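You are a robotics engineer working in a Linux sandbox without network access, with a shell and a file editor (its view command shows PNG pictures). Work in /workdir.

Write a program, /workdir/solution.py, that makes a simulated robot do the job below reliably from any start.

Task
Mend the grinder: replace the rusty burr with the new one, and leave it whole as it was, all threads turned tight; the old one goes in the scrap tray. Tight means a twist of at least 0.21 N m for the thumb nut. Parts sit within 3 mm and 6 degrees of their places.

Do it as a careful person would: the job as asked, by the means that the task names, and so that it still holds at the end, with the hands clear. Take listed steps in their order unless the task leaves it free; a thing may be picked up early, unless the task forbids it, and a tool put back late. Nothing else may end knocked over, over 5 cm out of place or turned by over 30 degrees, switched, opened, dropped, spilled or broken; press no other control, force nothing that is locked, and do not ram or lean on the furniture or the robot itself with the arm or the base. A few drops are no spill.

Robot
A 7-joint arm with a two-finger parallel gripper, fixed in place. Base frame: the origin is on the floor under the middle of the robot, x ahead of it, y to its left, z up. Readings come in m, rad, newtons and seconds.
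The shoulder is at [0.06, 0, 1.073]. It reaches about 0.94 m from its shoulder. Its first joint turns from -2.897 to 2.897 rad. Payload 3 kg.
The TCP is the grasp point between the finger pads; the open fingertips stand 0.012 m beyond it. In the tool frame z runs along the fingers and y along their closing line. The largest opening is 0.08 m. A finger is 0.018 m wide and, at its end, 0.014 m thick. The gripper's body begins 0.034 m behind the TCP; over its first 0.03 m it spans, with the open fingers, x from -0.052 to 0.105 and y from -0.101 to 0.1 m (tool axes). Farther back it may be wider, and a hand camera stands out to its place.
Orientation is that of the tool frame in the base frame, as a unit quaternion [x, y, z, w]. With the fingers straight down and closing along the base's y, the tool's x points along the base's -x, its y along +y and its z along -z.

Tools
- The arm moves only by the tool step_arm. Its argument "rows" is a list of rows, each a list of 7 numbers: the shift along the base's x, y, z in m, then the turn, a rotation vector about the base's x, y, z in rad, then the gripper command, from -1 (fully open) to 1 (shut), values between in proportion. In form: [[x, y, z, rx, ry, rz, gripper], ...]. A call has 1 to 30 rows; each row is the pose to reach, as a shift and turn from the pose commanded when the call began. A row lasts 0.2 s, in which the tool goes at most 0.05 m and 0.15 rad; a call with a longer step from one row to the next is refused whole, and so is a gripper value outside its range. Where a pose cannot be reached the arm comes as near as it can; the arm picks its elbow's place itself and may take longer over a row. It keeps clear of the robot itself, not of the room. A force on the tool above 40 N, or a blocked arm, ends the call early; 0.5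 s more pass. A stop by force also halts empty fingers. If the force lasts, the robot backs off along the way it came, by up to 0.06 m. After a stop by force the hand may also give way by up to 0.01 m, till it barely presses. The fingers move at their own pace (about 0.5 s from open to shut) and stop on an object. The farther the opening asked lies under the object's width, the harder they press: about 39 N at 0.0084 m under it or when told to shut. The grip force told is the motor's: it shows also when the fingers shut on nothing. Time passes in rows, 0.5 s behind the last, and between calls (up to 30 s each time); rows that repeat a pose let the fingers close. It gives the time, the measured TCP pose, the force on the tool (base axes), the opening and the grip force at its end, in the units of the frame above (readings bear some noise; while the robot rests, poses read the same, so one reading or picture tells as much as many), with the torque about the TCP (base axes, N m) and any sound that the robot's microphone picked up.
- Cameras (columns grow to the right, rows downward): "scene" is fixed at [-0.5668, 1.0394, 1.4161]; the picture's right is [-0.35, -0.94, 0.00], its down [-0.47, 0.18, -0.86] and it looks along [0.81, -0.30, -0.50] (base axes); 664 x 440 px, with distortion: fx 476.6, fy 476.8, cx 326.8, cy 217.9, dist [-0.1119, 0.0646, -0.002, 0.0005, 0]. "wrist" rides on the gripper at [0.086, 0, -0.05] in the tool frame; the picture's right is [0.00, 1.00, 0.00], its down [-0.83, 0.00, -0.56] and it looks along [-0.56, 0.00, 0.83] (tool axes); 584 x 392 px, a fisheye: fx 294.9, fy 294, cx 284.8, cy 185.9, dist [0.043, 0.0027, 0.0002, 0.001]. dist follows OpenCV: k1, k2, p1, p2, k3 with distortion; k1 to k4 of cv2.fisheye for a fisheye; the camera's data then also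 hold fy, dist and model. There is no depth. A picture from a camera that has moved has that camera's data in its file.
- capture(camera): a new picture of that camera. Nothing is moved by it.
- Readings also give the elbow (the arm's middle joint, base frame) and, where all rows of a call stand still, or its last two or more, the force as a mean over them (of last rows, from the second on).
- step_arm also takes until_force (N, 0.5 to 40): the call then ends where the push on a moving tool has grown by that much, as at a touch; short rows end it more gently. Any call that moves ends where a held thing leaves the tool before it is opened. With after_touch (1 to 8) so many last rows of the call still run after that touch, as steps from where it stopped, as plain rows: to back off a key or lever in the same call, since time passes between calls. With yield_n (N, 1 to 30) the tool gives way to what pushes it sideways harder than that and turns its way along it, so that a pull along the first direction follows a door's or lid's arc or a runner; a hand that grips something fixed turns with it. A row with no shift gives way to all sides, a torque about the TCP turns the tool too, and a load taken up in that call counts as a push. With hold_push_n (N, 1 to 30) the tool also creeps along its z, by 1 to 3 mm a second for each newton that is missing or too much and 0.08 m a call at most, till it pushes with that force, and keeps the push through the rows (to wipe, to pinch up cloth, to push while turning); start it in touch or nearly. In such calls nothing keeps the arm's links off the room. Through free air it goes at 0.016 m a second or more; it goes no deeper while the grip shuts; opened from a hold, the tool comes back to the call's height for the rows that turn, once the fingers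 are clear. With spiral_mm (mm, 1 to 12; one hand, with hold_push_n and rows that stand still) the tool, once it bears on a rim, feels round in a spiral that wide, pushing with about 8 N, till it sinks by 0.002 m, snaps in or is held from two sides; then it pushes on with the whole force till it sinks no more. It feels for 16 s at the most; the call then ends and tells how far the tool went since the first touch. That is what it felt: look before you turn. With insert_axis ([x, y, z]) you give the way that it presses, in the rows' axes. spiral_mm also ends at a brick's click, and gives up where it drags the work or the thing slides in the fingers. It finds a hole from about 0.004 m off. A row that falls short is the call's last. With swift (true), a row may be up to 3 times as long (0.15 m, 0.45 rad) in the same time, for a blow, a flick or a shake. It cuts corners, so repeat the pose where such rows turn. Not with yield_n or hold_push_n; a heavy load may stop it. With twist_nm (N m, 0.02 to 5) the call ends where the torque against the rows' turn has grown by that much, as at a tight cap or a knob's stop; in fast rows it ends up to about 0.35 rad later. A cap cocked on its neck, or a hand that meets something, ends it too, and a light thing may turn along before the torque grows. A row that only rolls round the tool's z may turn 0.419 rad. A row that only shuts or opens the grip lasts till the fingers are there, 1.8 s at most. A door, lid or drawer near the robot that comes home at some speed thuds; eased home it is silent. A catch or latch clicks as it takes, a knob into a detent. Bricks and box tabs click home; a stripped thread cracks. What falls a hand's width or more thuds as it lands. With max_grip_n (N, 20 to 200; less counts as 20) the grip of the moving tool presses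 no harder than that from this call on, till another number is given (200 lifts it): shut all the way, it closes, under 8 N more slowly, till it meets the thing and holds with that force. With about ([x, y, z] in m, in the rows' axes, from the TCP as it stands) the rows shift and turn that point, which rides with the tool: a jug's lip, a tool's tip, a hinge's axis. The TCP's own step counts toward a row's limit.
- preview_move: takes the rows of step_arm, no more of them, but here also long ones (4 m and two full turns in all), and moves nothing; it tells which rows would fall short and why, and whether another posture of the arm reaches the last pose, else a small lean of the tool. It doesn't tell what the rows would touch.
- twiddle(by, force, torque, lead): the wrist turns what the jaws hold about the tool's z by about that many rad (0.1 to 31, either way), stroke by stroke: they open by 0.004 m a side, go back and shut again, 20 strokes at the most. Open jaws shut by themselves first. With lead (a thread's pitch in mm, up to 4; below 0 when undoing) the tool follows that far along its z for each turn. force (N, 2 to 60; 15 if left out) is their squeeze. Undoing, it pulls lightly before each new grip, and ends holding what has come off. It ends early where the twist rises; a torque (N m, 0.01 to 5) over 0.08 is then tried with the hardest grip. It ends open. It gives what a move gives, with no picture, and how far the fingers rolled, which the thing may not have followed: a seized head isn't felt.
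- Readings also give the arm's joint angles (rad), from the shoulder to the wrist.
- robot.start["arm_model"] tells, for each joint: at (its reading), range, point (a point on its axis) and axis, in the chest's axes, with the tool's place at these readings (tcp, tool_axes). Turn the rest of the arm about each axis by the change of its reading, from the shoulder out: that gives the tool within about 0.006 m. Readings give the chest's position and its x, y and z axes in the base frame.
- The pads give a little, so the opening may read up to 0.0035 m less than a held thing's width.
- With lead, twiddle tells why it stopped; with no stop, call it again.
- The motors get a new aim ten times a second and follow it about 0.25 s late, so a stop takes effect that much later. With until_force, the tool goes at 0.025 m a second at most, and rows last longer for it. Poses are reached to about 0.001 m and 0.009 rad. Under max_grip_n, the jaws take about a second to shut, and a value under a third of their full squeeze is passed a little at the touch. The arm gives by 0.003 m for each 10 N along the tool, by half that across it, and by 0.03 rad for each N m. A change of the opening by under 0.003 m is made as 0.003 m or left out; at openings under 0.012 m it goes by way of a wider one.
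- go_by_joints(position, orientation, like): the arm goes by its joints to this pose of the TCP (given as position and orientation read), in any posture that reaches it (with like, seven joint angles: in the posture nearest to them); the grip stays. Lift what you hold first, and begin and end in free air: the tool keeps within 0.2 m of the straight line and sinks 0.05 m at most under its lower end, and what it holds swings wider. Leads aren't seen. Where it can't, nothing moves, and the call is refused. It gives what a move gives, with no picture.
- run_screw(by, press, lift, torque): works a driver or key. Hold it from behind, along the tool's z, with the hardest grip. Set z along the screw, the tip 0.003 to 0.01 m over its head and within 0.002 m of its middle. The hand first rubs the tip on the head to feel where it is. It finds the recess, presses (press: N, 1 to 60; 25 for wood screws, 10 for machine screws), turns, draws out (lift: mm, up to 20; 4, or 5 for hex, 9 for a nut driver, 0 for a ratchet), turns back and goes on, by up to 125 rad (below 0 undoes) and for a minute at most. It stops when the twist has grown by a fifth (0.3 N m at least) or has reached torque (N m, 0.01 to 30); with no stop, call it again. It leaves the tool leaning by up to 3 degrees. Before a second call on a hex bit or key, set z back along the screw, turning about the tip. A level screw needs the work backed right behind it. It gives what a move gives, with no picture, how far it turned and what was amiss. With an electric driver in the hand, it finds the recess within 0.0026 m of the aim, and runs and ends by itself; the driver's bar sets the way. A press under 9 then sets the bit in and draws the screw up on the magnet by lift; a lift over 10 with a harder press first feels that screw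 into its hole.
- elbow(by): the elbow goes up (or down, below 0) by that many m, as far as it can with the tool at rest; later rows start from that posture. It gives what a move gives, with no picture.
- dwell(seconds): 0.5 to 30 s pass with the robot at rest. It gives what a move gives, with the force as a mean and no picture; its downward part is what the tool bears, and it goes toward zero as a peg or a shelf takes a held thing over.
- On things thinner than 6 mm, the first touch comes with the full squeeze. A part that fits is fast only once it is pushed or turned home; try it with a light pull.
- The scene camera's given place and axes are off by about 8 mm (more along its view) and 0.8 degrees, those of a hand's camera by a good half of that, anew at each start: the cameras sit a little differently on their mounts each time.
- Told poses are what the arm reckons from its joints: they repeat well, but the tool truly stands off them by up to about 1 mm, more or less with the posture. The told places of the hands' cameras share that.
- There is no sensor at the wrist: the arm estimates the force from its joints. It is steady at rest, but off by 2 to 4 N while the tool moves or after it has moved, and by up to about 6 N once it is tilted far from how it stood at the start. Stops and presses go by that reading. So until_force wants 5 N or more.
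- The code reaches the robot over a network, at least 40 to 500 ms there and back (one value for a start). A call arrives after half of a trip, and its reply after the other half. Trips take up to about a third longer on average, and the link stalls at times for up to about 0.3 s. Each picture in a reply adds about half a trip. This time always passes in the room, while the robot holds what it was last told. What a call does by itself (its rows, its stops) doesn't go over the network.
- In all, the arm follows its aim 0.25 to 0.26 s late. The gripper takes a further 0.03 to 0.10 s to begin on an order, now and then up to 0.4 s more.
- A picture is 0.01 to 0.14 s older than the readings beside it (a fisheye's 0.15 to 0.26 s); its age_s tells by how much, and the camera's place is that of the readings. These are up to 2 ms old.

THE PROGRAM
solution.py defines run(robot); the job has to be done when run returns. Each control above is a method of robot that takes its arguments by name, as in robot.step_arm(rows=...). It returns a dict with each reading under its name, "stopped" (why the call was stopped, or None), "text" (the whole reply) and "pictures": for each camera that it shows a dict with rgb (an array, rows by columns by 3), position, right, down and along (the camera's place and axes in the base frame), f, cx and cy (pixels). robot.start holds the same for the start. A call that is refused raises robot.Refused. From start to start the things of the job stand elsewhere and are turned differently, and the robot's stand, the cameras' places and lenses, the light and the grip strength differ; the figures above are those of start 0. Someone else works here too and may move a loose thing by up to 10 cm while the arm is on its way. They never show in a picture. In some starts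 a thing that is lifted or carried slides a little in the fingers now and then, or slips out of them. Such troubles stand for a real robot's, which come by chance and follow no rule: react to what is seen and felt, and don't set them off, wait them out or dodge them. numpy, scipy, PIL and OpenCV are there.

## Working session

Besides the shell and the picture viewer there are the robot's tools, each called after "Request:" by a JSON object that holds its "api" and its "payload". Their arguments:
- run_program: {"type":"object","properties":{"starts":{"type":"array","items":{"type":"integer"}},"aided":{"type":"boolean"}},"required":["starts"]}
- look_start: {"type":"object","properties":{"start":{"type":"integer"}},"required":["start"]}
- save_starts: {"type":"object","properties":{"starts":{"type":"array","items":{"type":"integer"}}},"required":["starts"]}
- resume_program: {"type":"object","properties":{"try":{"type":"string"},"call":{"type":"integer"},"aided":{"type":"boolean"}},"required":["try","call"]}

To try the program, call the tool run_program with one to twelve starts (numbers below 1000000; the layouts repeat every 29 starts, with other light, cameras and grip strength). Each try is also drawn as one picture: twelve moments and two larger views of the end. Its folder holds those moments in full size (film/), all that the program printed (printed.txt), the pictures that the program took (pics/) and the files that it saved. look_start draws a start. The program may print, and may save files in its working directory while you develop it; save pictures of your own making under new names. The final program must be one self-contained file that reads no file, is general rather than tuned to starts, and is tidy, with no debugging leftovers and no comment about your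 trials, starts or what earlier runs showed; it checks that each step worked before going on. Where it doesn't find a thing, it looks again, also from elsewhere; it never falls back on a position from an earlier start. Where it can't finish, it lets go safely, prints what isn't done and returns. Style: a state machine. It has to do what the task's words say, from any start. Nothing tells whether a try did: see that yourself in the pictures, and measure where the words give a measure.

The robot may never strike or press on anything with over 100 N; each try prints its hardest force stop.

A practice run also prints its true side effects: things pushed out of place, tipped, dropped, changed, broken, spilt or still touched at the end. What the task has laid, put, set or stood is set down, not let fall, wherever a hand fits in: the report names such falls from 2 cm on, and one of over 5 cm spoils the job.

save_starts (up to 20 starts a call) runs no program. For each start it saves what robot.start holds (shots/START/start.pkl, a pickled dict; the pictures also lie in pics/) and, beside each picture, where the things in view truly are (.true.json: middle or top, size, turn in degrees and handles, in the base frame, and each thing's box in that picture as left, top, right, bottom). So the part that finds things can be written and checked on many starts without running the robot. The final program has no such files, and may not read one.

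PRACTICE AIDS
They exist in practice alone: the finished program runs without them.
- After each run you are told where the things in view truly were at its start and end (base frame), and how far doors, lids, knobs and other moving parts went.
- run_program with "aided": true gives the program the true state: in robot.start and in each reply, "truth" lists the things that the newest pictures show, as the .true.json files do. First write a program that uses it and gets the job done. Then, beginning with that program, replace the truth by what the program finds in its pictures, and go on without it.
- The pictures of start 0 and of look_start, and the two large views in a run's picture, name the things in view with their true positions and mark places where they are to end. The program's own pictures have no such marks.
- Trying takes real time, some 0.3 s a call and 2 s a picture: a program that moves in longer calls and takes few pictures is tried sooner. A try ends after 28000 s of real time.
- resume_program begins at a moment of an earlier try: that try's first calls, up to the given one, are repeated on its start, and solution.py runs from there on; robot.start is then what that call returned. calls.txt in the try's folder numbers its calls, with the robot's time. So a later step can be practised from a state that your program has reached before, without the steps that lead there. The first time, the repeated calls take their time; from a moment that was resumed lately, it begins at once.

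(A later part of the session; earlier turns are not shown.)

```bash
cd /workdir && ls && wc -l src/* dev/*
```

```text
data
dev
mk.sh
pics
runs
shots
solution.py
src
start0
view
   111 src/10_geom.py
   117 src/20_shapes.py
    28 src/25_things.py
   255 src/30_vision.py
   114 src/35_site.py
   147 src/40_arm.py
   224 src/50_bench.py
   191 src/60_skills.py
   329 src/70_job.py
    65 dev/base.py
    25 dev/e1.py
    20 dev/e10.py
    13 dev/e11.py
    15 dev/e12.py
    13 dev/e13.py
    12 dev/e14.py
     7 dev/e15.py
     6 dev/e16.py
    18 dev/e2.py
    36 dev/e3.py
    29 dev/e4.py
    17 dev/e5.py
    22 dev/e6.py
    17 dev/e7.py
     9 dev/e8.py
    20 dev/e9.py
    18 dev/lay.py
    10 dev/lg.py
    32 dev/lib.py
    10 dev/lv.py
    15 dev/mont.py
    22 dev/rec.py
    10 dev/sv.py
    36 dev/t1.py
    13 dev/t2.py
    22 dev/t3.py
    32 dev/t4.py
    50 dev/trace.py
    10 dev/x.py
  2140 total
```

```bash
cd /workdir && cat src/10_geom.py src/20_shapes.py src/25_things.py
```

```text
"""Replace the rusty burr of a hand coffee grinder.

The job is a state machine (class Job).  Every part is located by fitting its
outline to pictures of the hand camera, and every step is checked by sight,
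by the opening of the jaws or by the force before the next one begins.
"""
from dataclasses import dataclass
from enum import Enum, auto
from functools import cached_property, lru_cache
from typing import Callable

import cv2
import numpy as np
from scipy import ndimage
from scipy.spatial.transform import Rotation as Rot

MM = 0.001
DEG = np.pi / 180
UP = np.array([0.0, 0.0, 1.0])
FINGERS_DOWN = Rot.from_quat([0, 1, 0, 0])

SHOULDER = np.array([0.06, 0.0, 1.073])
LONGEST_STRETCH = 0.719     # from the shoulder to the wrist
WRIST_MIDDLE = 0.785        # the hand's yaw, less the arm's bearing, in the middle of the last joint's range
WRIST_SPAN = 2.55
LEAN_LIMITS = (-25 * DEG, 50 * DEG)     # beyond these the hand meets the table
TABLE_HEIGHT = 0.72         # nominal; it is measured by touch
FINGERTIP = 0.0125          # beyond the TCP, with the jaws shut
LENS = np.array([0.086, 0.0, -0.05])    # the hand camera in the tool frame
SIGHT = np.array([-0.56, 0.0, 0.83])
TIGHT = 0.21                # N m


# ---------------------------------------------------------------- geometry

def wrap(angle, period=2 * np.pi):
    return (angle + period / 2) % period - period / 2


def heading(angle):
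    return np.array([np.cos(angle), np.sin(angle), 0.0])


def azimuth(v):
    return np.arctan2(v[1], v[0])


def length(v):
    return np.linalg.norm(v, axis=-1)


def at_height(point, z):
    return np.array([point[0], point[1], z])


def spin(angle):
    return Rot.from_rotvec(UP * angle)


def hand_turn(yaw, lean=0.0):
    """Tool orientation: fingers down, leaned so that the camera rises."""
    return spin(yaw) * FINGERS_DOWN * Rot.from_rotvec([0, lean, 0])


class Pose:
    """A rigid transform."""

    def __init__(self, p=(0, 0, 0), r=None):
        self.p = np.array(p, float)
        self.r = Rot.identity() if r is None else r
        self.m = self.r.as_matrix()

    def __call__(self, points):
        return np.asarray(points) @ self.m.T + self.p

    def __mul__(self, other):
        return Pose(self(other.p), self.r * other.r)

    def local(self, points):
        return (np.asarray(points) - self.p) @ self.m

    def inv(self):
        return Pose(-self.p @ self.m, self.r.inv())

    def moved(self, shift):
        return Pose(self.p + shift, self.r)

    def changed(self, change, pivot=0 * UP):
        """Shifted (3) and turned about the pivot (3), all in its own axes."""
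        turn = Rot.from_rotvec(change[3:6])
        return self * Pose(change[:3] + pivot - turn.apply(pivot), turn)

    def raised(self, by):
        return Pose(self.p + UP * by, self.r)

    def at(self, z):
        return Pose(at_height(self.p, z), self.r)

    @property
    def axis(self):
        return self.m[:, 2]

    @property
    def tilt(self):
        return np.arccos(np.clip(self.m[2, 2], -1, 1))

    @property
    def yaw(self):
        return azimuth(self.m[:, 0])


# ------------------------------------------------------------------ shapes

class Shape:
    """Edges and solids of a thing.  Sizes are given in mm from its foot."""

    def __init__(self):
        self.points = np.zeros((0, 3))
        self.tangents = np.zeros((0, 3))
        self.boxes, self.cones, self.limbs = [], [], []

    def _edge(self, points, tangents):
        self.points = np.vstack([self.points, points * MM])
        self.tangents = np.vstack([self.tangents, tangents])
        return self

    def circle(self, radius, z, count, x=0.0):
        a = (np.arange(count) + 0.5) * 2 * np.pi / count
        c, s = np.cos(a), np.sin(a)
        return self._edge(np.c_[x + radius * c, radius * s, z + 0 * a], np.c_[-s, c, 0 * a])

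    def line(self, start, end, count):
        way = np.subtract(end, start, dtype=float)
        along = (np.arange(count)[:, None] + 1) / (count + 1)
        return self._edge(start + along * way, np.tile(way / length(way), (count, 1)))

    def rails(self, x0, x1, half, z, count):
        return self.line((x0, -half, z), (x1, -half, z), count).line((x1, half, z), (x0, half, z), count)

    def rectangle(self, half_x, half_y, z, count):
        self.rails(-half_x, half_x, half_y, z, count)
        self.line((half_x, -half_y, z), (half_x, half_y, z), count)
        return self.line((-half_x, half_y, z), (-half_x, -half_y, z), count)

    def box(self, low, high):
        self.boxes.append((np.array(low) * MM, np.array(high) * MM))
        return self

    def cone(self, z0, z1, r0, r1, x=0.0, limb=0):
        """A solid of revolution; limb is the number of edge points on each flank."""
        self.cones.append(np.array([z0, z1, r0, r1, x]) * MM)
        self.limbs.append(limb)
        return self

    def joined(self, other, lift):
        """A new shape: this one with the other standing lift (m) above its foot."""
        both = Shape()
        both.points = np.vstack([self.points, other.points + UP * lift])
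        both.tangents = np.vstack([self.tangents, other.tangents])
        both.boxes = self.boxes + [(a + UP * lift, b + UP * lift) for a, b in other.boxes]
        both.cones = self.cones + [c + [lift, lift, 0, 0, 0] for c in other.cones]
        both.limbs = self.limbs + other.limbs
        return both

    def contains(self, points, margin=0.0):
        x, y, z = points[..., 0], points[..., 1], points[..., 2]
        hit = np.zeros(x.shape, bool)
        for low, high in self.boxes:
            a, b = low - margin, high + margin
            hit |= (x > a[0]) & (x < b[0]) & (y > a[1]) & (y < b[1]) & (z > a[2]) & (z < b[2])
        for z0, z1, r0, r1, cx in self.cones:
            radius = r0 + (r1 - r0) * np.clip((z - z0) / (z1 - z0), 0, 1) + margin
            hit |= (z > z0 - margin) & (z < z1 + margin) & ((x - cx) ** 2 + y * y < radius ** 2)
        return hit

    @cached_property
    def solids(self):
        """For each solid, points spread over its surface."""
        clouds, gap = [], 9 * MM
        for low, high in self.boxes:
            axes = [np.linspace(a, b, int((b - a) / gap) + 2) for a, b in zip(low, high)]
            grid = np.stack(np.meshgrid(*axes), -1).reshape(-1, 3)
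            clouds.append(grid[((grid == low) | (grid == high)).any(1)])
        for z0, z1, r0, r1, cx in self.cones:
            a, t = np.meshgrid(np.linspace(0, 2 * np.pi, 4 * int(3 + 1.2 * max(r0, r1) / gap), endpoint=False),
                               np.linspace(0, 1, int((z1 - z0) / gap) + 2))
            r = r0 + t * (r1 - r0)
            clouds.append(np.stack([cx + r * np.cos(a), r * np.sin(a), z0 + t * (z1 - z0)], -1).reshape(-1, 3))
        return clouds

    @cached_property
    def skin(self):
        return np.vstack(self.solids)

    @cached_property
    def middle(self):
        return (self.skin.min(0) + self.skin.max(0)) / 2

    def outline(self, eye):
        """Edge points and tangents, with the flanks as they are seen from eye."""
        points, tangents = [self.points], [self.tangents]
        for (z0, z1, r0, r1, cx), count in zip(self.cones, self.limbs):
            away = np.hypot(eye[0] - cx, eye[1])
            cosine = (r0 + (r1 - r0) * (eye[2] - z0) / (z1 - z0)) / max(away, 1e-9)
            if count == 0 or abs(cosine) > 0.7:
                continue
            for side in (-1, 1):
                out = heading(np.arctan2(eye[1], eye[0] - cx) + side * np.arccos(cosine))
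                start, way = out * r0 + [cx, 0, z0], out * (r1 - r0) + UP * (z1 - z0)
                points.append(start + (np.arange(count)[:, None] + 0.5) / count * way)
                tangents.append(np.tile(way / length(way), (count, 1)))
        return np.vstack(points), np.vstack(tangents)


@lru_cache(maxsize=32)
def hand_shape(opening):
    """The gripper with its camera, in the tool frame."""
    half = opening / 2 / MM
    shape = (Shape().box((-22, -102, -60), (22, 102, -35)).box((-30, -102, -105), (30, 102, -60))
             .box((-53, -16, -95), (-22, 16, -55)).box((88, -14, -85), (112, 14, -50))
             .cone(-260, -105, 55, 46))
    for side in (-1, 1):
        for inner, outer, z0, z1, width in ((0, 15, -10, 12, 10), (5, 21, -20, -10, 10), (10, 27, -35, -20, 11)):
            y = sorted([side * (half + inner), side * (half + outer)])
            shape.box((-width, y[0], z0), (width, y[1], z1))
    return shape


BODY = (Shape().rectangle(56, 56, 81, 20).rectangle(62.3, 62.3, 6, 6).circle(26, 88, 30)
        .box((-62, -62, 0), (62, 62, 6)).box((-52, -52, 0), (52, 52, 78)).box((-55.5, -55.5, 78), (55.5, 55.5, 81))
        .cone(81, 88, 30, 30).cone(88, 167, 5.3, 5.3, limb=6).cone(168, 180, 3, 3, limb=4))
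BURR = (Shape().circle(6.2, 30, 24).circle(9.6, 30, 24).circle(14.6, 16, 12).circle(14.6, 0.5, 24).circle(6.2, 0, 24)
        .cone(0, 16, 14.6, 14.6, limb=4).cone(16, 30, 14.4, 9.6, limb=4))
RING = (Shape().circle(12, 32, 40).circle(24.8, 31.5, 40).circle(24.8, 0.5, 40).circle(17, 0, 40)
        .cone(0, 31.5, 24.8, 24.8, limb=8))
HOPPER = (Shape().circle(48.14, 44.2, 60).circle(44.8, 44.2, 60).circle(11, 48, 16).circle(6.2, 48, 16)
          .circle(29, 0, 30).rails(-44, -12, 4.3, 42.7, 7).rails(12, 44, 4.3, 42.7, 7)
          .cone(0, 14, 29, 29, limb=3).cone(14, 30, 29, 42).cone(30, 42.5, 42, 48).cone(42, 48, 11, 11))
CRANK = (Shape().rectangle(11, 11, 13, 4).rectangle(4.5, 4.5, 13, 3).rectangle(11, 11, 0, 4).rails(11, 75, 6.1, 3.5, 16)
         .box((-11, -11, 0), (11, 11, 13)).box((11, -6, 0), (94, 6, 3.5))
         .cone(4, 20, 6, 12.5, x=84).cone(20, 33, 13, 13, x=84).cone(33, 38, 13, 7, x=84))
NUT = (Shape().circle(11.07, 18, 30).circle(13.7, 15, 12).circle(13.5, 0.5, 24).circle(3, 0, 10)
       .cone(0, 15, 13.6, 13.6, limb=4).cone(15, 18, 13.6, 11))
BOARD = (Shape().rectangle(150, 120, 8, 30).box((-150, -120, 0), (150, 120, 8))   # its pegs may be at either end
         .box((96, -4, 8), (104, 4, 20)).box((96, -74, 8), (104, -66, 20))
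         .box((-104, -4, 8), (-96, 4, 20)).box((-104, 66, 8), (-96, 74, 20)))
TRAY = (Shape().rails(-55, 55, 50, 28, 18).line((65, -40, 28), (65, 40, 28), 14).line((-65, -40, 28), (-65, 40, 28), 14)
        .box((-65, -50, 0), (65, 50, 4)).box((-65, -50, 0), (65, -47, 28)).box((-65, 47, 0), (65, 50, 28))
        .box((-65, -50, 0), (-62, 50, 28)).box((62, -50, 0), (65, 50, 28)))

SHAFT_TOP = 0.180           # heights over the grinder's foot
NUT_TOP = 0.187
THREAD_LENGTH = 0.0062
TRAY_FLOOR = 0.004
```

```bash
cd /workdir && cat src/30_vision.py src/35_site.py
```

```text
# ------------------------------------------------------------------ vision

class Mount:
    """How a camera's true place differs from the told one: shift (3) and turn (3)."""

    def __init__(self):
        self.error = np.zeros(6)


class View:
    """A picture with its camera; hand lists the (shape, pose) pairs that ride in front of it."""

    def __init__(self, picture, mount, hand):
        self.rgb = np.asarray(picture["rgb"])[..., :3].astype(np.float32)
        axes = np.array([picture["right"], picture["down"], picture["along"]], float).T
        self.told = Pose(picture["position"], Rot.from_matrix(axes))
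        self.focal = np.array([picture["f"], picture.get("fy", picture["f"])])
        self.centre = np.array([picture["cx"], picture["cy"]])
        self.dist = np.r_[picture.get("dist", []), np.zeros(5)]
        self.fisheye = picture.get("model") == "fisheye"
        self.mount, self.hand = mount, hand
        soft = cv2.GaussianBlur(self.rgb, (0, 0), 0.7)
        self.dx = cv2.Scharr(soft, cv2.CV_32F, 1, 0) / 32
        self.dy = cv2.Scharr(soft, cv2.CV_32F, 0, 1) / 32
        self.level = cv2.GaussianBlur(self.rgb.mean(2), (0, 0), 2.0)

    def camera(self, change=0.0):
        return self.told.changed(self.mount.error + change)

    def project(self, points, change=0.0):
        q, k = self.camera(change).local(points), self.dist
        if self.fisheye:
            r = np.maximum(np.hypot(q[..., 0], q[..., 1]), 1e-9)
            t = np.arctan2(r, q[..., 2])
            s = t * t
            flat = q[..., :2] * (t * (1 + s * (k[0] + s * (k[1] + s * (k[2] + s * k[3])))) / r)[..., None]
        else:
            depth = np.maximum(q[..., 2], 1e-3)
            x, y = q[..., 0] / depth, q[..., 1] / depth
            s = np.minimum(x * x + y * y, 1.5)
            gain = 1 + s * (k[0] + s * (k[1] + s * k[4]))
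            flat = np.stack([x * gain + 2 * k[2] * x * y + k[3] * (s + 2 * x * x),
                             y * gain + k[2] * (s + 2 * y * y) + 2 * k[3] * x * y], -1)
        return flat * self.focal + self.centre

    def shows(self, pixels, border=4):
        size = np.array(self.rgb.shape[1::-1])
        return ((pixels > border) & (pixels < size - 1 - border)).all(-1)

    def sees(self, point):
        pixel = self.project(point)
        return self.shows(pixel, 25) and self.clear[int(pixel[1]), int(pixel[0])]

    def cover(self, things):
        """The pixels on which the (shape, pose) pairs appear."""
        mask = np.zeros(self.level.shape, np.uint8)
        for shape, pose in things:
            for cloud in shape.solids:
                points = pose(cloud)
                points = points[self.camera().local(points)[:, 2] > 0.015]
                if len(points):
                    cv2.fillConvexPoly(mask, cv2.convexHull(self.project(points).astype(np.int32)), 1)
        return mask > 0

    @cached_property
    def clear(self):
        """The pixels that the hand does not hide."""
        return ~grown(self.cover(self.hand), 14)

    @cached_property
    def colour(self):
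        """Logarithms of red over green, of blue over green and of the brightness."""
        soft = cv2.GaussianBlur(self.rgb, (0, 0), 1.0) + 8
        return np.log(np.dstack([soft[..., 0] / soft[..., 1], soft[..., 2] / soft[..., 1], soft.mean(2)]))

    @cached_property
    def oddity(self):
        """How much each pixel differs from its wider surroundings."""
        around = cv2.medianBlur(self.rgb.astype(np.uint8), 61).astype(np.float32)
        return np.abs(np.log((cv2.GaussianBlur(self.rgb, (0, 0), 1.0) + 15) / (around + 15))).max(2)

    def edge_points(self, shape, pose, others=()):
        """Visible outline points of a shape, with their pixels and normals."""
        camera = self.camera()
        points, tangents = shape.outline(pose.local(camera.p))
        world = pose(points)
        sight = camera.p - world
        far = length(sight)[:, None]
        steps = np.minimum(np.r_[2:70:2, 70:150:5] * MM, far - 0.025)
        rays = world[:, None] + (sight / far)[:, None] * steps[..., None]
        hidden = shape.contains(pose.local(rays), -0.4 * MM).any(1)
        for other, place in [*others, *self.hand]:
            hidden |= other.contains(place.local(rays), 0.8 * MM).any(1)
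        pixels = self.project(world)
        way = self.project(pose(points + tangents * 1e-4)) - pixels
        normals = way[:, ::-1] * [1, -1] / np.maximum(length(way), 1e-9)[:, None]
        keep = ~hidden & self.shows(pixels)
        return points[keep], pixels[keep], normals[keep]

    def contrast(self, pixels, normals):
        """Strength of the edges across the normals; 1 is a faint edge."""
        across = (sample(self.dx, pixels) * normals[..., :1] + sample(self.dy, pixels) * normals[..., 1:])
        return length(across) / (1.5 + 0.035 * sample(self.level, pixels))

    @cached_property
    def edge_maps(self):
        """For each of twelve directions, how surely an edge lies at or beside a pixel."""
        xx, xy, yy = ((a * b).sum(2) for a, b in ((self.dx, self.dx), (self.dx, self.dy), (self.dy, self.dy)))
        maps = []
        for angle in np.arange(12) * np.pi / 12:
            c, s = float(np.cos(angle)), float(np.sin(angle))
            power = np.maximum(c * c * xx + 2 * c * s * xy + s * s * yy, 0)
            strength = np.sqrt(power) / (1.5 + 0.035 * self.level)
            sure = np.clip((strength - 0.6) / (strength + 0.8), 0, 1) * (power / (xx + yy + 1e-3)) ** 4
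            sure = 0.3 * sure + 0.7 * cv2.dilate(sure, np.ones((3, 3), np.uint8))
            sure[[0, -1]] = sure[:, [0, -1]] = 0
            maps.append(sure * 255)
        return np.array(maps, np.uint8)

    def nearest_edges(self, pixels, normals, reach):
        """Offset and strength of the best edge along each normal."""
        offsets = np.arange(-reach - 1, reach + 1.01, 0.5)
        profile = self.contrast(pixels[:, None] + normals[:, None] * offsets[:, None], normals[:, None])
        left, mid, right = profile[:, :-4], profile[:, 2:-2], profile[:, 4:]
        peak = (mid >= profile[:, 1:-3]) & (mid > profile[:, 3:-1])
        worth = peak * np.sqrt(mid) * np.exp(-0.7 * (offsets[2:-2] / reach) ** 2)
        rows, best = np.arange(len(pixels)), worth.argmax(1)
        a, b, c = left[rows, best], mid[rows, best], right[rows, best]
        fine = np.clip(0.5 * (c - a) / np.maximum(2 * b - a - c, 1e-6), -0.6, 0.6)
        return offsets[2:-2][best] + fine, b * peak[rows, best]


def sample(image, pixels):
    grid = np.clip(pixels, -9, 9999).astype(np.float32)
    return cv2.remap(image, grid[..., 0], grid[..., 1], cv2.INTER_LINEAR, borderMode=cv2.BORDER_REPLICATE)


def grown(image, radius):
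    disc = cv2.getStructuringElement(cv2.MORPH_ELLIPSE, (2 * radius + 1, 2 * radius + 1))
    return cv2.dilate(image.astype(np.float32), disc).astype(image.dtype)


def shrunk(mask, radius):
    return ~grown(~mask, radius)


def nearest_views(views, point, count):
    return sorted((view for view in views if view.sees(point)), key=lambda view: length(view.told.p - point))[:count]


def search(views, shape, guesses, span, others=(), keep=1):
    """Slide each guess sideways by up to span; give the best (score, pose) pairs."""
    found = []
    for guess in guesses:
        step = 2.0 * min(length(v.camera().p - guess.p) / v.focal[0] for v in views)
        ticks = np.arange(-int(span / step), int(span / step) + 1) * step
        shifts = np.stack(np.meshgrid(ticks, ticks), -1).reshape(-1, 2).astype(np.float32)
        total, count = np.zeros(len(shifts)), 8
        for view in views:
            points, pixels, normals = view.edge_points(shape, guess, others)
            slope = np.array([view.project(guess(points) + d) - view.project(guess(points) - d)
                              for d in np.eye(3)[:2] * 5 * MM], np.float32) / (10 * MM)
            rows, columns = view.level.shape
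            u = np.clip(shifts @ slope[..., 0] + (pixels[:, 0] + 0.5), 0, columns - 1).astype(int)
            v = np.clip(shifts @ slope[..., 1] + (pixels[:, 1] + 0.5), 0, rows - 1).astype(int)
            way = np.round(np.arctan2(normals[:, 1], normals[:, 0]) * 12 / np.pi).astype(int) % 12
            total += view.edge_maps[way, v, u].sum(1) / 255
            count += len(points)
        found.append((total.max() / count, guess.moved([*shifts[total.argmax()], 0])))
    return sorted(found, key=lambda pair: -pair[0])[:keep]


def match_edges(view, shape, pose, reach, others=()):
    """Pair outline points with edges: (points, pixels, normals, weights, offsets)."""
    points, pixels, normals = view.edge_points(shape, pose, others)
    if len(points) == 0:
        return points, pixels, normals, np.zeros(0), np.zeros(0)
    offsets, strength = view.nearest_edges(pixels, normals, reach)
    return points, pixels + normals * offsets[:, None], normals, np.clip((strength - 0.6) / 0.9, 0, 1), offsets


def adjust(views, matches, base, state, slack, scale, pivot=0 * UP):
    """Robust least squares over a pose's change (6) and the camera mount's (6)."""
    def misses(x):
        pose = base.changed(x, pivot)
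        return np.concatenate([((view.project(pose(m[0]), x[6:]) - m[1]) * m[2]).sum(1)
                               for view, m in zip(views, matches)])

    free = np.flatnonzero(slack)
    trust = np.concatenate([m[3] for m in matches])
    miss = misses(state)
    slopes = np.array([misses(state + 1e-5 * np.eye(12)[i]) - miss for i in free]).T / 1e-5 * slack[free]
    step = np.zeros(len(free))
    for width in (3 * scale, 2 * scale, scale, scale, scale):
        weight = 2 * trust / (1 + ((miss + slopes @ step) / width) ** 2) ** 2
        step = -np.linalg.solve(slopes.T * weight @ slopes + np.eye(len(free)),
                                slopes.T @ (weight * miss) + state[free] / slack[free])
    state = state.copy()
    state[free] += step * slack[free]
    return state


def agreement(matches):
    """The share of the outline that lies on edges; a short outline counts for less."""
    return sum((m[3] * (np.abs(m[4]) < 0.9)).sum() for m in matches) / sum(len(m[3]) + 12 for m in matches)


def refine(views, shape, guess, slack, others=(), pivot=None, reaches=(4, 2.5, 1.5, 1.5)):
    """Fit a pose to the edges; slack is how far each of its six numbers may go.  Gives (agreement, pose)."""
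    state, pose, slack = np.zeros(12), guess, np.r_[slack, np.zeros(6)]
    pivot = shape.middle if pivot is None else pivot
    for reach in reaches:
        matches = [match_edges(view, shape, pose, reach, others) for view in views]
        state = adjust(views, matches, guess, state, slack, reach / 2, pivot)
        pose = guess.changed(state, pivot)
    return agreement([match_edges(view, shape, pose, 1.5, others) for view in views]), pose


def best_fit(fits):
    return max([(0.0, None), *fits], key=lambda pair: pair[0])


def locate(views, shape, guesses, span, slack, others=(), keep=2):
    """Search round the guesses and refine: gives (agreement, pose)."""
    found = search(views, shape, guesses, span, others, keep) if views else []
    return best_fit(refine(views, shape, pose, slack, others) for _, pose in found)


def calibrate(views, shape, guess, height_slack):
    """Find the camera's mount and a standing thing's pose together; gives (worst agreement, pose)."""
    mount, matches = views[0].mount, []
    for view in views:
        guesses = [guess.raised(dz * MM) for dz in range(-15, 16, 3)]
        _, pose = locate([view], shape, guesses, 30 * MM, leeway(9, 9, 1, 5))
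        matches.append(match_edges(view, shape, pose, 1.5))
    slack = np.r_[leeway(20, height_slack / MM, 0, 9), leeway(8, 8, 1, 1)]
    state, pose = np.zeros(12), guess
    for scale in (20, 4, 1.5, 0.8, 0.8):
        mount.error = np.zeros(6)
        state = adjust(views, matches, guess, state, slack, scale)
        mount.error, pose = state[6:], guess.changed(state)
        if scale < 4:
            matches = [match_edges(view, shape, pose, 2.0) for view in views]
    return min(agreement([match]) for match in matches), pose


def leeway(sideways, upward, tilt, yaw):
    """The slack of a fit, from mm and degrees."""
    return np.array([sideways * MM, sideways * MM, upward * MM, tilt * DEG, tilt * DEG, yaw * DEG])


def spun(pose, angles):
    """The pose turned about its own axis by each of these degrees."""
    return [pose * Pose(r=spin(angle * DEG)) for angle in angles]


# ------------------------------------------------------------------- table

CELL = 0.005
CELLS = 440
TICKS = (np.arange(CELLS) - CELLS / 2) * CELL
GRID = np.stack(np.meshgrid(TICKS, TICKS, [0.0]), -1)[:, :, 0]


def cells_of(points):
    return np.clip(np.round(points[..., :2] / CELL + CELLS / 2), 0, CELLS - 1).astype(np.int32)


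def read_map(chart, points):
    cells = cells_of(points)
    return chart[cells[..., 1], cells[..., 0]]


def largest_patch(mask):
    labels, count = ndimage.label(mask)
    return labels == np.bincount(labels.ravel())[1:].argmax() + 1 if count else mask


def summits(chart, least, count):
    """The places of a map's highest local maxima."""
    peak = (chart >= grown(chart, 5)) & (chart > least)
    return list(GRID[peak][np.argsort(-chart[peak])[:count]])


def filled_hull(cells):
    return cv2.fillConvexPoly(np.zeros((CELLS, CELLS), np.uint8), cv2.convexHull(cells), 1) > 0


class Table:
    """Maps of the table top, laid out from pictures."""

    def __init__(self, views, level):
        self.level = level
        pixels = np.vstack([view.colour[view.clear][::7] for view in views])
        grey = (length(pixels[:, :2]) < 0.3) & (np.abs(pixels[:, 2] - 4.8) < 0.55)
        if grey.sum() < 500:
            raise Trouble("the table is not in sight")
        self.colour = np.median(pixels[grey], 0)
        self.bare = self.laid(views, [self.shows(view, is_bare) for view in views], 0.0) > 0.3
        self.top = filled_hull(cells_of(GRID[grown(largest_patch(shrunk(self.bare, 4)), 3)]))
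        covered = self.laid(views, [~self.shows(view, is_bare) for view in views], 0.0) > 0.7
        self.clutter = grown(shrunk(grown(covered & shrunk(self.top, 3), 2), 7), 5)

    def shows(self, view, test):
        """Apply a test to each pixel's colour, taken relative to the table's."""
        return test(*np.moveaxis(view.colour - self.colour, 2, 0))

    def laid(self, views, images, height, hidden=()):
        """The mean of the images, projected on a plane at that height over the top."""
        total, weight = np.zeros((CELLS, CELLS)), np.full((CELLS, CELLS), 1e-3)
        plane = GRID + UP * (self.level + height)
        for view, image in zip(views, images):
            pixels = view.project(plane)
            clear = view.clear & ~grown(view.cover(hidden), 3)
            share = view.shows(pixels) * sample(clear.astype(np.float32), pixels) / length(plane - view.camera().p) ** 3
            total += share * sample(image.astype(np.float32), pixels)
            weight += share
        return (total / weight).astype(np.float32)

    def dark_places(self, views):
        """Where something as dark and as big as the grinder stands."""
        dark = self.laid(views, [self.shows(view, is_dark) for view in views], 0.05)
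        return summits(cv2.GaussianBlur(dark * self.top, (0, 0), 6), 0.15, 4)

    def oblong(self, views, test, height):
        """The pose of the largest patch whose colour passes the test; x runs along its longer side."""
        chart = self.laid(views, [self.shows(view, test) for view in views], height)
        patch = largest_patch(shrunk((chart > 0.45) & self.top, 2))
        if patch.sum() < 40:
            return None
        corners = cv2.boxPoints(cv2.minAreaRect(GRID[patch][:, :2].astype(np.float32)))
        side = max(corners[1] - corners[0], corners[2] - corners[1], key=length)
        return Pose([*corners.mean(0), self.level], spin(np.arctan2(side[1], side[0])))

    def odd_places(self, views, known, count):
        """Where small things lie that are none of the known (shape, pose) pairs."""
        images = [np.clip(view.oddity - 0.2, 0, 1.2) ** 2 * ~(self.shows(view, is_bare) | self.shows(view, is_wood)
                                                               | self.shows(view, is_red)) for view in views]
        within = shrunk(self.top, 2) & (length((GRID - SHOULDER)[..., :2]) < 0.88)
        return summits(cv2.GaussianBlur(self.laid(views, images, 0.028, known) * within, (0, 0), 1.4), 0.004, count)


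def is_bare(red, blue, light):
    return (np.hypot(red, blue) < 0.15) & (light > -0.4) & (light < 0.45)


def is_dark(red, _, light):
    return (light < -0.4) & (red < 0.6)


def is_red(red, blue, _):
    return (red > 0.88) & (blue > -0.45)


def is_wood(red, blue, light):
    return (red > 0.05) & (red < 0.55) & (blue < -0.2) & (blue > -0.75) & (light > -0.15)


def is_brass(red, blue, _):
    return (red > 0.1) & (blue < -0.7)


def is_rust(red, blue, _):
    return (red > 0.4) & (red < 0.95) & (blue < -0.15) & (blue > -0.65)


def is_steel(red, blue, _):
    return (red < 0.45) & (blue > -0.7)
```

```bash
cd /workdir && cat src/40_arm.py src/50_bench.py
```

```text
# --------------------------------------------------------------------- arm

class Trouble(Exception):
    """A step did not go as it should."""


def bearing(point):
    return azimuth(point - SHOULDER)


def hand_angles(tool):
    """Split a tool orientation into a swing (x, y) and a yaw within the wrist's range."""
    q = (tool.r * FINGERS_DOWN.inv()).as_quat()
    middle = bearing(tool.p) + WRIST_MIDDLE
    yaw = middle + wrap(2 * np.arctan2(q[2], q[3]) - middle)
    return np.r_[(tool.r * hand_turn(yaw).inv()).as_rotvec()[:2], yaw]


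def wrist_twist(tool):
    return abs(hand_angles(tool)[2] - bearing(tool.p) - WRIST_MIDDLE)


def stretch(tool):
    """The distance from the shoulder to the wrist that a tool pose needs."""
    flange = tool.p - 0.207 * tool.axis - SHOULDER
    along = flange @ tool.axis
    return np.hypot(along, length(flange - along * tool.axis) - 0.088)


def strain(tool):
    """How awkward a tool pose is for the arm; infinite where it is out of reach."""
    reach, twist = stretch(tool), wrist_twist(tool)
    if not 0.26 < reach < LONGEST_STRETCH + 0.002 or twist > WRIST_SPAN:
        return np.inf
    inward = abs(wrap(azimuth(tool.axis) - bearing(tool.p) + 0.4)) * length(tool.axis[:2])
    return inward + 0.15 * twist + 25 * max(reach - 0.67, 0.34 - reach, 0)


def way_between(start, end, stride):
    a, b = hand_angles(start), hand_angles(end)
    count = int(max(length(end.p - start.p) / stride, length(b - a) / 0.13)) + 1
    poses = []
    for share in np.arange(1, count + 1) / count:
        x, y, yaw = a + share * (b - a)
        poses.append(Pose(start.p + share * (end.p - start.p), Rot.from_rotvec([x, y, 0]) * hand_turn(yaw)))
    return poses


class Arm:
    """The robot's controls, its latest readings and what it holds."""

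    def __init__(self, robot):
        self.robot, self.mount, self.grip = robot, Mount(), -1.0
        self.held, self.in_hand = None, None
        self._note(robot.start)

    def _note(self, reply):
        self.pose = Pose(reply["position"], Rot.from_quat(reply["orientation"]))
        self.opening, self.twist = reply["opening"], reply["wrist_torque"][2]
        return reply

    def call(self, control, **arguments):
        try:
            return self._note(getattr(self.robot, control)(**arguments))
        except self.robot.Refused as refusal:
            raise Trouble(f"{control} was refused: {refusal}") from refusal

    def riders(self, tool):
        """The hand and what it holds, as (shape, pose) pairs at that tool pose."""
        return [(hand_shape(self.opening), tool)] + ([(self.held.shape, tool * self.in_hand)] if self.held else [])

    def look(self):
        return View(self.robot.capture(camera="wrist")["pictures"]["wrist"], self.mount, self.riders(self.pose))

    def jaws_empty(self):
        return self.opening < (1 - self.grip) * 0.04 + 0.004

    def rows(self, steps, **options):
        """Run rows of six numbers with the present grip; gives why they were stopped."""
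        stopped = self.call("step_arm", rows=[[*map(float, step), self.grip] for step in steps], **options)["stopped"]
        if self.held and self.jaws_empty():
            raise Trouble(f"the {self.held.name} has slipped out of the fingers")
        return stopped

    def jaws(self, width):
        grip = float(np.clip(1 - width / 0.04, -1, 1))
        if grip != self.grip:
            self.grip = grip
            self.rows(np.zeros((2, 6)))

    def release(self, width):
        self.held = None
        self.jaws(width)

    def go(self, *goals, stride=0.04, rest=1):
        """Move through free air along straight lines."""
        poses = [self.pose]
        for goal in goals:
            poses += way_between(poses[-1], goal, stride)
        for first in range(1, len(poses), 28):
            start, leg = self.pose, poses[first:first + 28]
            stopped = self.rows([[*(pose.p - start.p), *(pose.r * start.r.inv()).as_rotvec()]
                                 for pose in leg + leg[-1:] * rest])
            miss = self.pose.inv() * leg[-1]
            if stopped or length(miss.p) > 0.012 or miss.r.magnitude() > 0.1:
                raise Trouble(f"the arm did not arrive ({stopped or 'out of reach'})")

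    def aim(self, goal):
        """Make a short, exact move."""
        self.go(goal, stride=0.012)
        for _ in range(2):
            shift, turn = goal.p - self.pose.p, (goal.r * self.pose.r.inv()).as_rotvec()
            if length(shift[:2]) > 0.5 * MM or length(turn) > 0.7 * DEG:
                self.rows([0.8 * np.r_[shift, turn]] * 2)

    def lift(self, z, **options):
        """Go straight up."""
        rise = z - self.pose.p[2]
        count = min(int(rise / 0.014) + 1, 28)
        if rise > 0 and self.rows([[0, 0, rise * min(k / count, 1), 0, 0, 0] for k in range(1, count + 2)], **options):
            raise Trouble("the hand was held back on its way up")

    def lower(self, z, stride=0.004):
        """Go straight down until z or until the hand bears on something; gives how far it is from z."""
        while True:
            before = self.pose.p[2]
            count = min(int(abs(before - z) / stride) + 1, 30)
            stopped = self.rows([[0, 0, (z - before) * k / count, 0, 0, 0] for k in range(1, count + 1)], until_force=7)
            if not stopped or before - self.pose.p[2] < 1.5 * MM or self.pose.p[2] < z + MM:
                return self.pose.p[2] - z

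    def feel_for_hole(self):
        self.rows(np.zeros((2, 6)), hold_push_n=7, spiral_mm=4, insert_axis=[0, 0, -1])

    def roll(self, angle):
        """Turn about the vertical; gives the twist that the hand then feels."""
        self.rows([[0, 0, 0, 0, 0, angle]])
        return self.twist

    def twiddle(self, turns, **options):
        """Screw (or, below 0, unscrew) what stands between the jaws; gives why it stopped."""
        self.held = None
        reply = self.call("twiddle", by=2 * np.pi * turns, lead=float(np.sign(turns)), force=25, **options)
        self.grip = float(np.clip(1 - self.opening / 0.04, -1, 1))
        return reply["stopped"] or ""


# ------------------------------------------------------------- the workplace

@dataclass(eq=False)
class Part:
    """A part of the grinder, how it is handled and where it is."""

    name: str
    shape: Shape
    colour: Callable
    seat: float                 # its foot's height over the grinder's
    hold: float                 # the grip's height over its foot
    width: float                # between the jaws
    gape: float                 # the opening with which the jaws pass it
    handle: tuple               # where it is gripped when it has fallen over
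    handle_width: float
    lean: float = 0.0           # the lean that keeps the hand clear of the shaft
    keyed: bool = False         # whether its direction matters
    bored: bool = False         # whether it shows a dark bore when it stands
    pose: Pose = None           # where it was last seen off the grinder
    lost: bool = False
    proud: float = 0.0          # how far it stands above its seat
    amiss: bool = False         # it is on the shaft, but has to be fitted anew


class Bench:
    """Where the things are, and the planning that follows from it."""

    def __init__(self):
        low = dict(seat=0.084, hold=0.022, lean=48 * DEG, bored=True)
        burr = dict(width=0.029, gape=0.05, handle=(0, 0, 0.012), handle_width=0.029, **low)
        self.rusty = Part("rusty burr", BURR, is_rust, **burr)
        self.burr = Part("new burr", BURR, is_steel, lost=True, **burr)
        self.ring = Part("ring burr", RING, is_steel, width=0.049, gape=0.07,
                         handle=(0, 0, 0.016), handle_width=0.049, **low)
        self.hopper = Part("hopper", HOPPER, is_brass, seat=0.108, hold=0.048, width=0.022, gape=0.036,
                           handle=(0, 0, 0.006), handle_width=0.058, keyed=True)
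        self.crank = Part("crank", CRANK, is_dark, seat=0.156, hold=0.014, width=0.022, gape=0.044,
                          handle=(0.084, 0, 0.026), handle_width=0.025, keyed=True)
        self.nut = Part("thumb nut", NUT, is_brass, seat=0.169, hold=0.014, width=0.027, gape=0.046,
                        handle=(0, 0, 0.009), handle_width=0.027)
        self.order = [self.burr, self.ring, self.hopper, self.crank, self.nut]
        self.stack = [self.rusty] + self.order[1:]
        self.loose = [self.burr]
        self.level, self.spoilt_spots = TABLE_HEIGHT, []
        self.table = self.body = self.tray = self.board = None

    def sound(self):
        """Whether all that is on the shaft may stay there."""
        return all(part is due and not part.amiss for part, due in zip(self.stack, self.order))

    def due(self):
        """The part that is to be fitted next, if any."""
        return self.order[len(self.stack)] if self.sound() and len(self.stack) < len(self.order) else None

    def seat(self, part):
        return self.body.raised(part.seat + part.proud)

    def grinder(self):
        """The outline of the body with the parts that show on it."""
        shape = BODY
        for part in self.stack[2:] or self.stack[-1:]:
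            shape = shape.joined(part.shape, part.seat + part.proud)
        return shape

    def things(self, skip=None):
        """All that is known to stand on the table, as (shape, pose) pairs."""
        things = [(BODY, self.body), (TRAY, self.tray), (BOARD, self.board)]
        things += [(part.shape, self.seat(part)) for part in self.stack if self.body and part is not skip]
        things += [(part.shape, part.pose) for part in self.loose if not part.lost and part is not skip]
        return [(shape, pose) for shape, pose in things if pose]

    def relief(self, skip=None):
        """A map of heights.  Clutter that is none of the known things counts as tall."""
        chart = heights(self.things(skip), self.level)
        known = grown(heights(self.things(), self.level) > self.level + MM, 12)
        chart[self.table.clutter & ~known] = self.level + 0.2
        return chart

    def reliefs(self, skip=None):
        """The map of heights with ever wider margins round the things."""
        chart = self.relief(skip)
        return [chart] + [grown(chart, cells) for cells in (1, 2, 4)]

    def in_tray(self, part):
        return part in self.loose and bool((np.abs(self.tray.local(part.pose(part.shape.middle))) < [0.055, 0.04, 0.03]).all())

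    def seat_grasp(self, part):
        """The tool pose that holds a part in its seat."""
        yaws = self.body.yaw + np.array([0, np.pi]) if part.keyed else bearing(self.body.p) + np.arange(24) * 15 * DEG
        tools = [Pose(self.seat(part).p + UP * part.hold, hand_turn(yaw, part.lean)) for yaw in yaws]
        return min(tools, key=strain if part.lean else wrist_twist)

    def grasp(self, part, reliefs=None):
        """The best tool pose to pick a loose part up, as (cost, pose)."""
        reliefs = reliefs or self.reliefs(part)
        return cheapest((cost + trouble_at(tool, part.gape, reliefs), tool) for cost, tool in grasps(part, part.pose))

    def free_spots(self, part):
        """Level places that are in nobody's way."""
        chart = self.relief(part)
        flat = (grown(chart, 4) + grown(-chart, 4) < MM) & (chart < self.level + 0.01) & shrunk(self.table.top, 9)
        flat &= shrunk(grown(self.table.bare, 2), 3) | (chart > self.level + 0.006)
        later = [(self.grasp(other)[1], other.gape) for other in self.loose if not other.lost and other is not self.rusty]
        if self.rusty in self.stack:
            later.append((self.tray_placing(self.rusty, usual_hold(self.rusty))[1], self.rusty.gape))
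        taken = heights([(TRAY, self.tray), *self.spoilt_spots], self.level) > self.level + MM
        for tool, gape in later:
            if tool:
                skin = tool(hand_shape(gape).skin)
                taken |= filled_hull(cells_of(skin[skin[:, 2] < max(self.level + 0.07, tool.p[2])]))
        return flat & ~grown(taken, 4)

    def tray_placing(self, part, in_hand):
        reliefs = self.reliefs(part)
        spots = [self.tray([x, y, TRAY_FLOOR]) for x in (0, -0.015, 0.015) for y in (0, -0.008, 0.008)]
        return cheapest((cost + 20 * length(spot - spots[0]) + trouble_at(tool, part.gape, reliefs), tool)
                        for spot in spots for cost, tool in placings(part, in_hand, spot))

    def parking(self, part, in_hand, near):
        """The best tool pose to set the held part down where it can be picked up again."""
        reliefs, free = self.reliefs(part), self.free_spots(part)
        spots = GRID[::4, ::4][shrunk(free, 3)[::4, ::4]]
        spots[:, 2] = read_map(reliefs[0], spots)
        detours = 8 * length((spots - near)[:, :2]) + 1.0 * ~read_map(shrunk(self.table.top, 20), spots)
        best = (np.inf, None)
        for detour, spot in sorted(zip(detours, spots), key=lambda pair: pair[0])[:400]:
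            if detour + 0.3 > best[0]:
                break
            for cost, tool in placings(part, in_hand, spot):
                cost += detour + strain(tool)
                if cost < best[0] and read_map(free, (tool * in_hand)(part.shape.skin)).all():
                    cost += crowding(tool, part.gape, reliefs)
                    if cost < best[0] and not holds_as_usual(part, in_hand):
                        standing = Pose(spot, spin((tool * in_hand).yaw))
                        cost += min(trouble_at(again, part.gape, reliefs) for extra, again in grasps(part, standing) if not extra)
                    best = cheapest([best, (cost, tool)])
        return best

    def vantage(self, point, yaw, distance):
        """A free tool pose from which the camera looks at the point, as nearly as may be with that yaw."""
        chart = grown(self.relief(), 5) + 0.02
        options = []
        for turn in np.arange(-3, 3.1, 0.3):
            for back in np.arange(0, 0.25, 0.04):
                tool = Pose(point, hand_turn(yaw + turn)) * Pose(-LENS - (distance + back) * SIGHT)
                if stretch(tool) < 0.7 and strain(tool) < np.inf:
                    options.append((abs(turn) + 5 * back, tool))
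        for _, tool in sorted(options, key=lambda pair: pair[0]):
            if crowding(tool, 0.08, [chart]) == 0:
                return tool
        raise Trouble("a place cannot be looked at")


def cheapest(options):
    """The (cost, thing) pair of the least cost; the thing is None if none is feasible."""
    return min([(np.inf, None), *options], key=lambda pair: pair[0])


def heights(things, level):
    chart = np.full((CELLS, CELLS), level, np.float32)
    clouds = [pose(cloud) for shape, pose in things for cloud in shape.solids]
    for cloud in sorted(clouds, key=lambda points: points[:, 2].max()):
        cv2.fillConvexPoly(chart, cv2.convexHull(cells_of(cloud)), max(cloud[:, 2].max(), level))
    return chart


def crowding(tool, opening, reliefs):
    """A cost for each margin that the hand intrudes on; infinite where it would touch."""
    skin = hand_shape(opening).skin
    cloud = tool(skin)
    under = cloud[:, 2] - np.where(skin[:, 2] < -0.03, 6 * MM, -0.5 * MM)
    columns, rows = cells_of(cloud).T
    hits = [(under < chart[rows, columns]).any() for chart in reliefs]
    return sum(cost for cost, hit in zip((np.inf, 3.0, 1.0, 0.7), hits) if hit)


def trouble_at(tool, opening, reliefs):
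    cost = strain(tool)
    return cost + crowding(tool, opening, reliefs) if cost < np.inf else cost


def usual_hold(part, yaw=0.0):
    """The part's pose in the tool frame when it is held ready for its seat."""
    return Pose(UP * part.hold, hand_turn(yaw, part.lean)).inv()


def upright_lean(in_hand):
    """The lean of the hand at which the held part stands upright."""
    return np.arctan2(in_hand.axis[0], -in_hand.axis[2])


def holds_as_usual(part, in_hand):
    return abs(upright_lean(in_hand) - part.lean) < 5 * DEG and length(in_hand(UP * part.hold)) < 5 * MM


def grasps(part, pose):
    """(cost, tool pose) pairs for a part at that pose.  Those at no cost hold it ready for its seat."""
    low, high = LEAN_LIMITS
    if 6 * DEG < pose.tilt < 170 * DEG:
        yaws = azimuth(pose.axis) + np.array([0, np.pi])
    else:
        yaws = pose.yaw + (np.array([0, np.pi]) if part.keyed else np.arange(24) * 15 * DEG)
    fallen = pose.tilt > 40 * DEG
    point = pose(part.handle) + UP * 2 * MM if fallen else pose(UP * part.hold)
    for yaw in yaws:
        tilt = np.arctan2(pose.axis @ heading(yaw), pose.axis[2])
        if low <= part.lean + tilt <= high + 3 * DEG and not fallen:
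            yield 0.0, Pose(point, hand_turn(yaw, part.lean + tilt))
        for lean in (0.0, low, high / 2, high) if fallen or not part.keyed else ():
            upright = wrap(lean - tilt)
            left_over = abs(upright - np.clip(upright, low, high))
            yield 3.5 + 3 * left_over + 0.5 * abs(lean), Pose(point, hand_turn(yaw, lean))


def placings(part, in_hand, spot):
    """(cost, tool pose) pairs that rest the held part on the spot, as upright as the hand allows."""
    upright = np.clip(upright_lean(in_hand), *LEAN_LIMITS)
    for cost, lean in [(0.0, upright)] + ([(1.0, 0.7 * upright)] if abs(upright) > 20 * DEG else []):
        held = Pose(r=hand_turn(0, lean)) * in_hand
        foot = at_height(held(UP * part.hold), held(part.shape.skin)[:, 2].min())
        for yaw in bearing(spot) + np.arange(16) * np.pi / 8:
            yield cost, Pose(spot - spin(yaw).apply(foot), hand_turn(yaw, lean))
```

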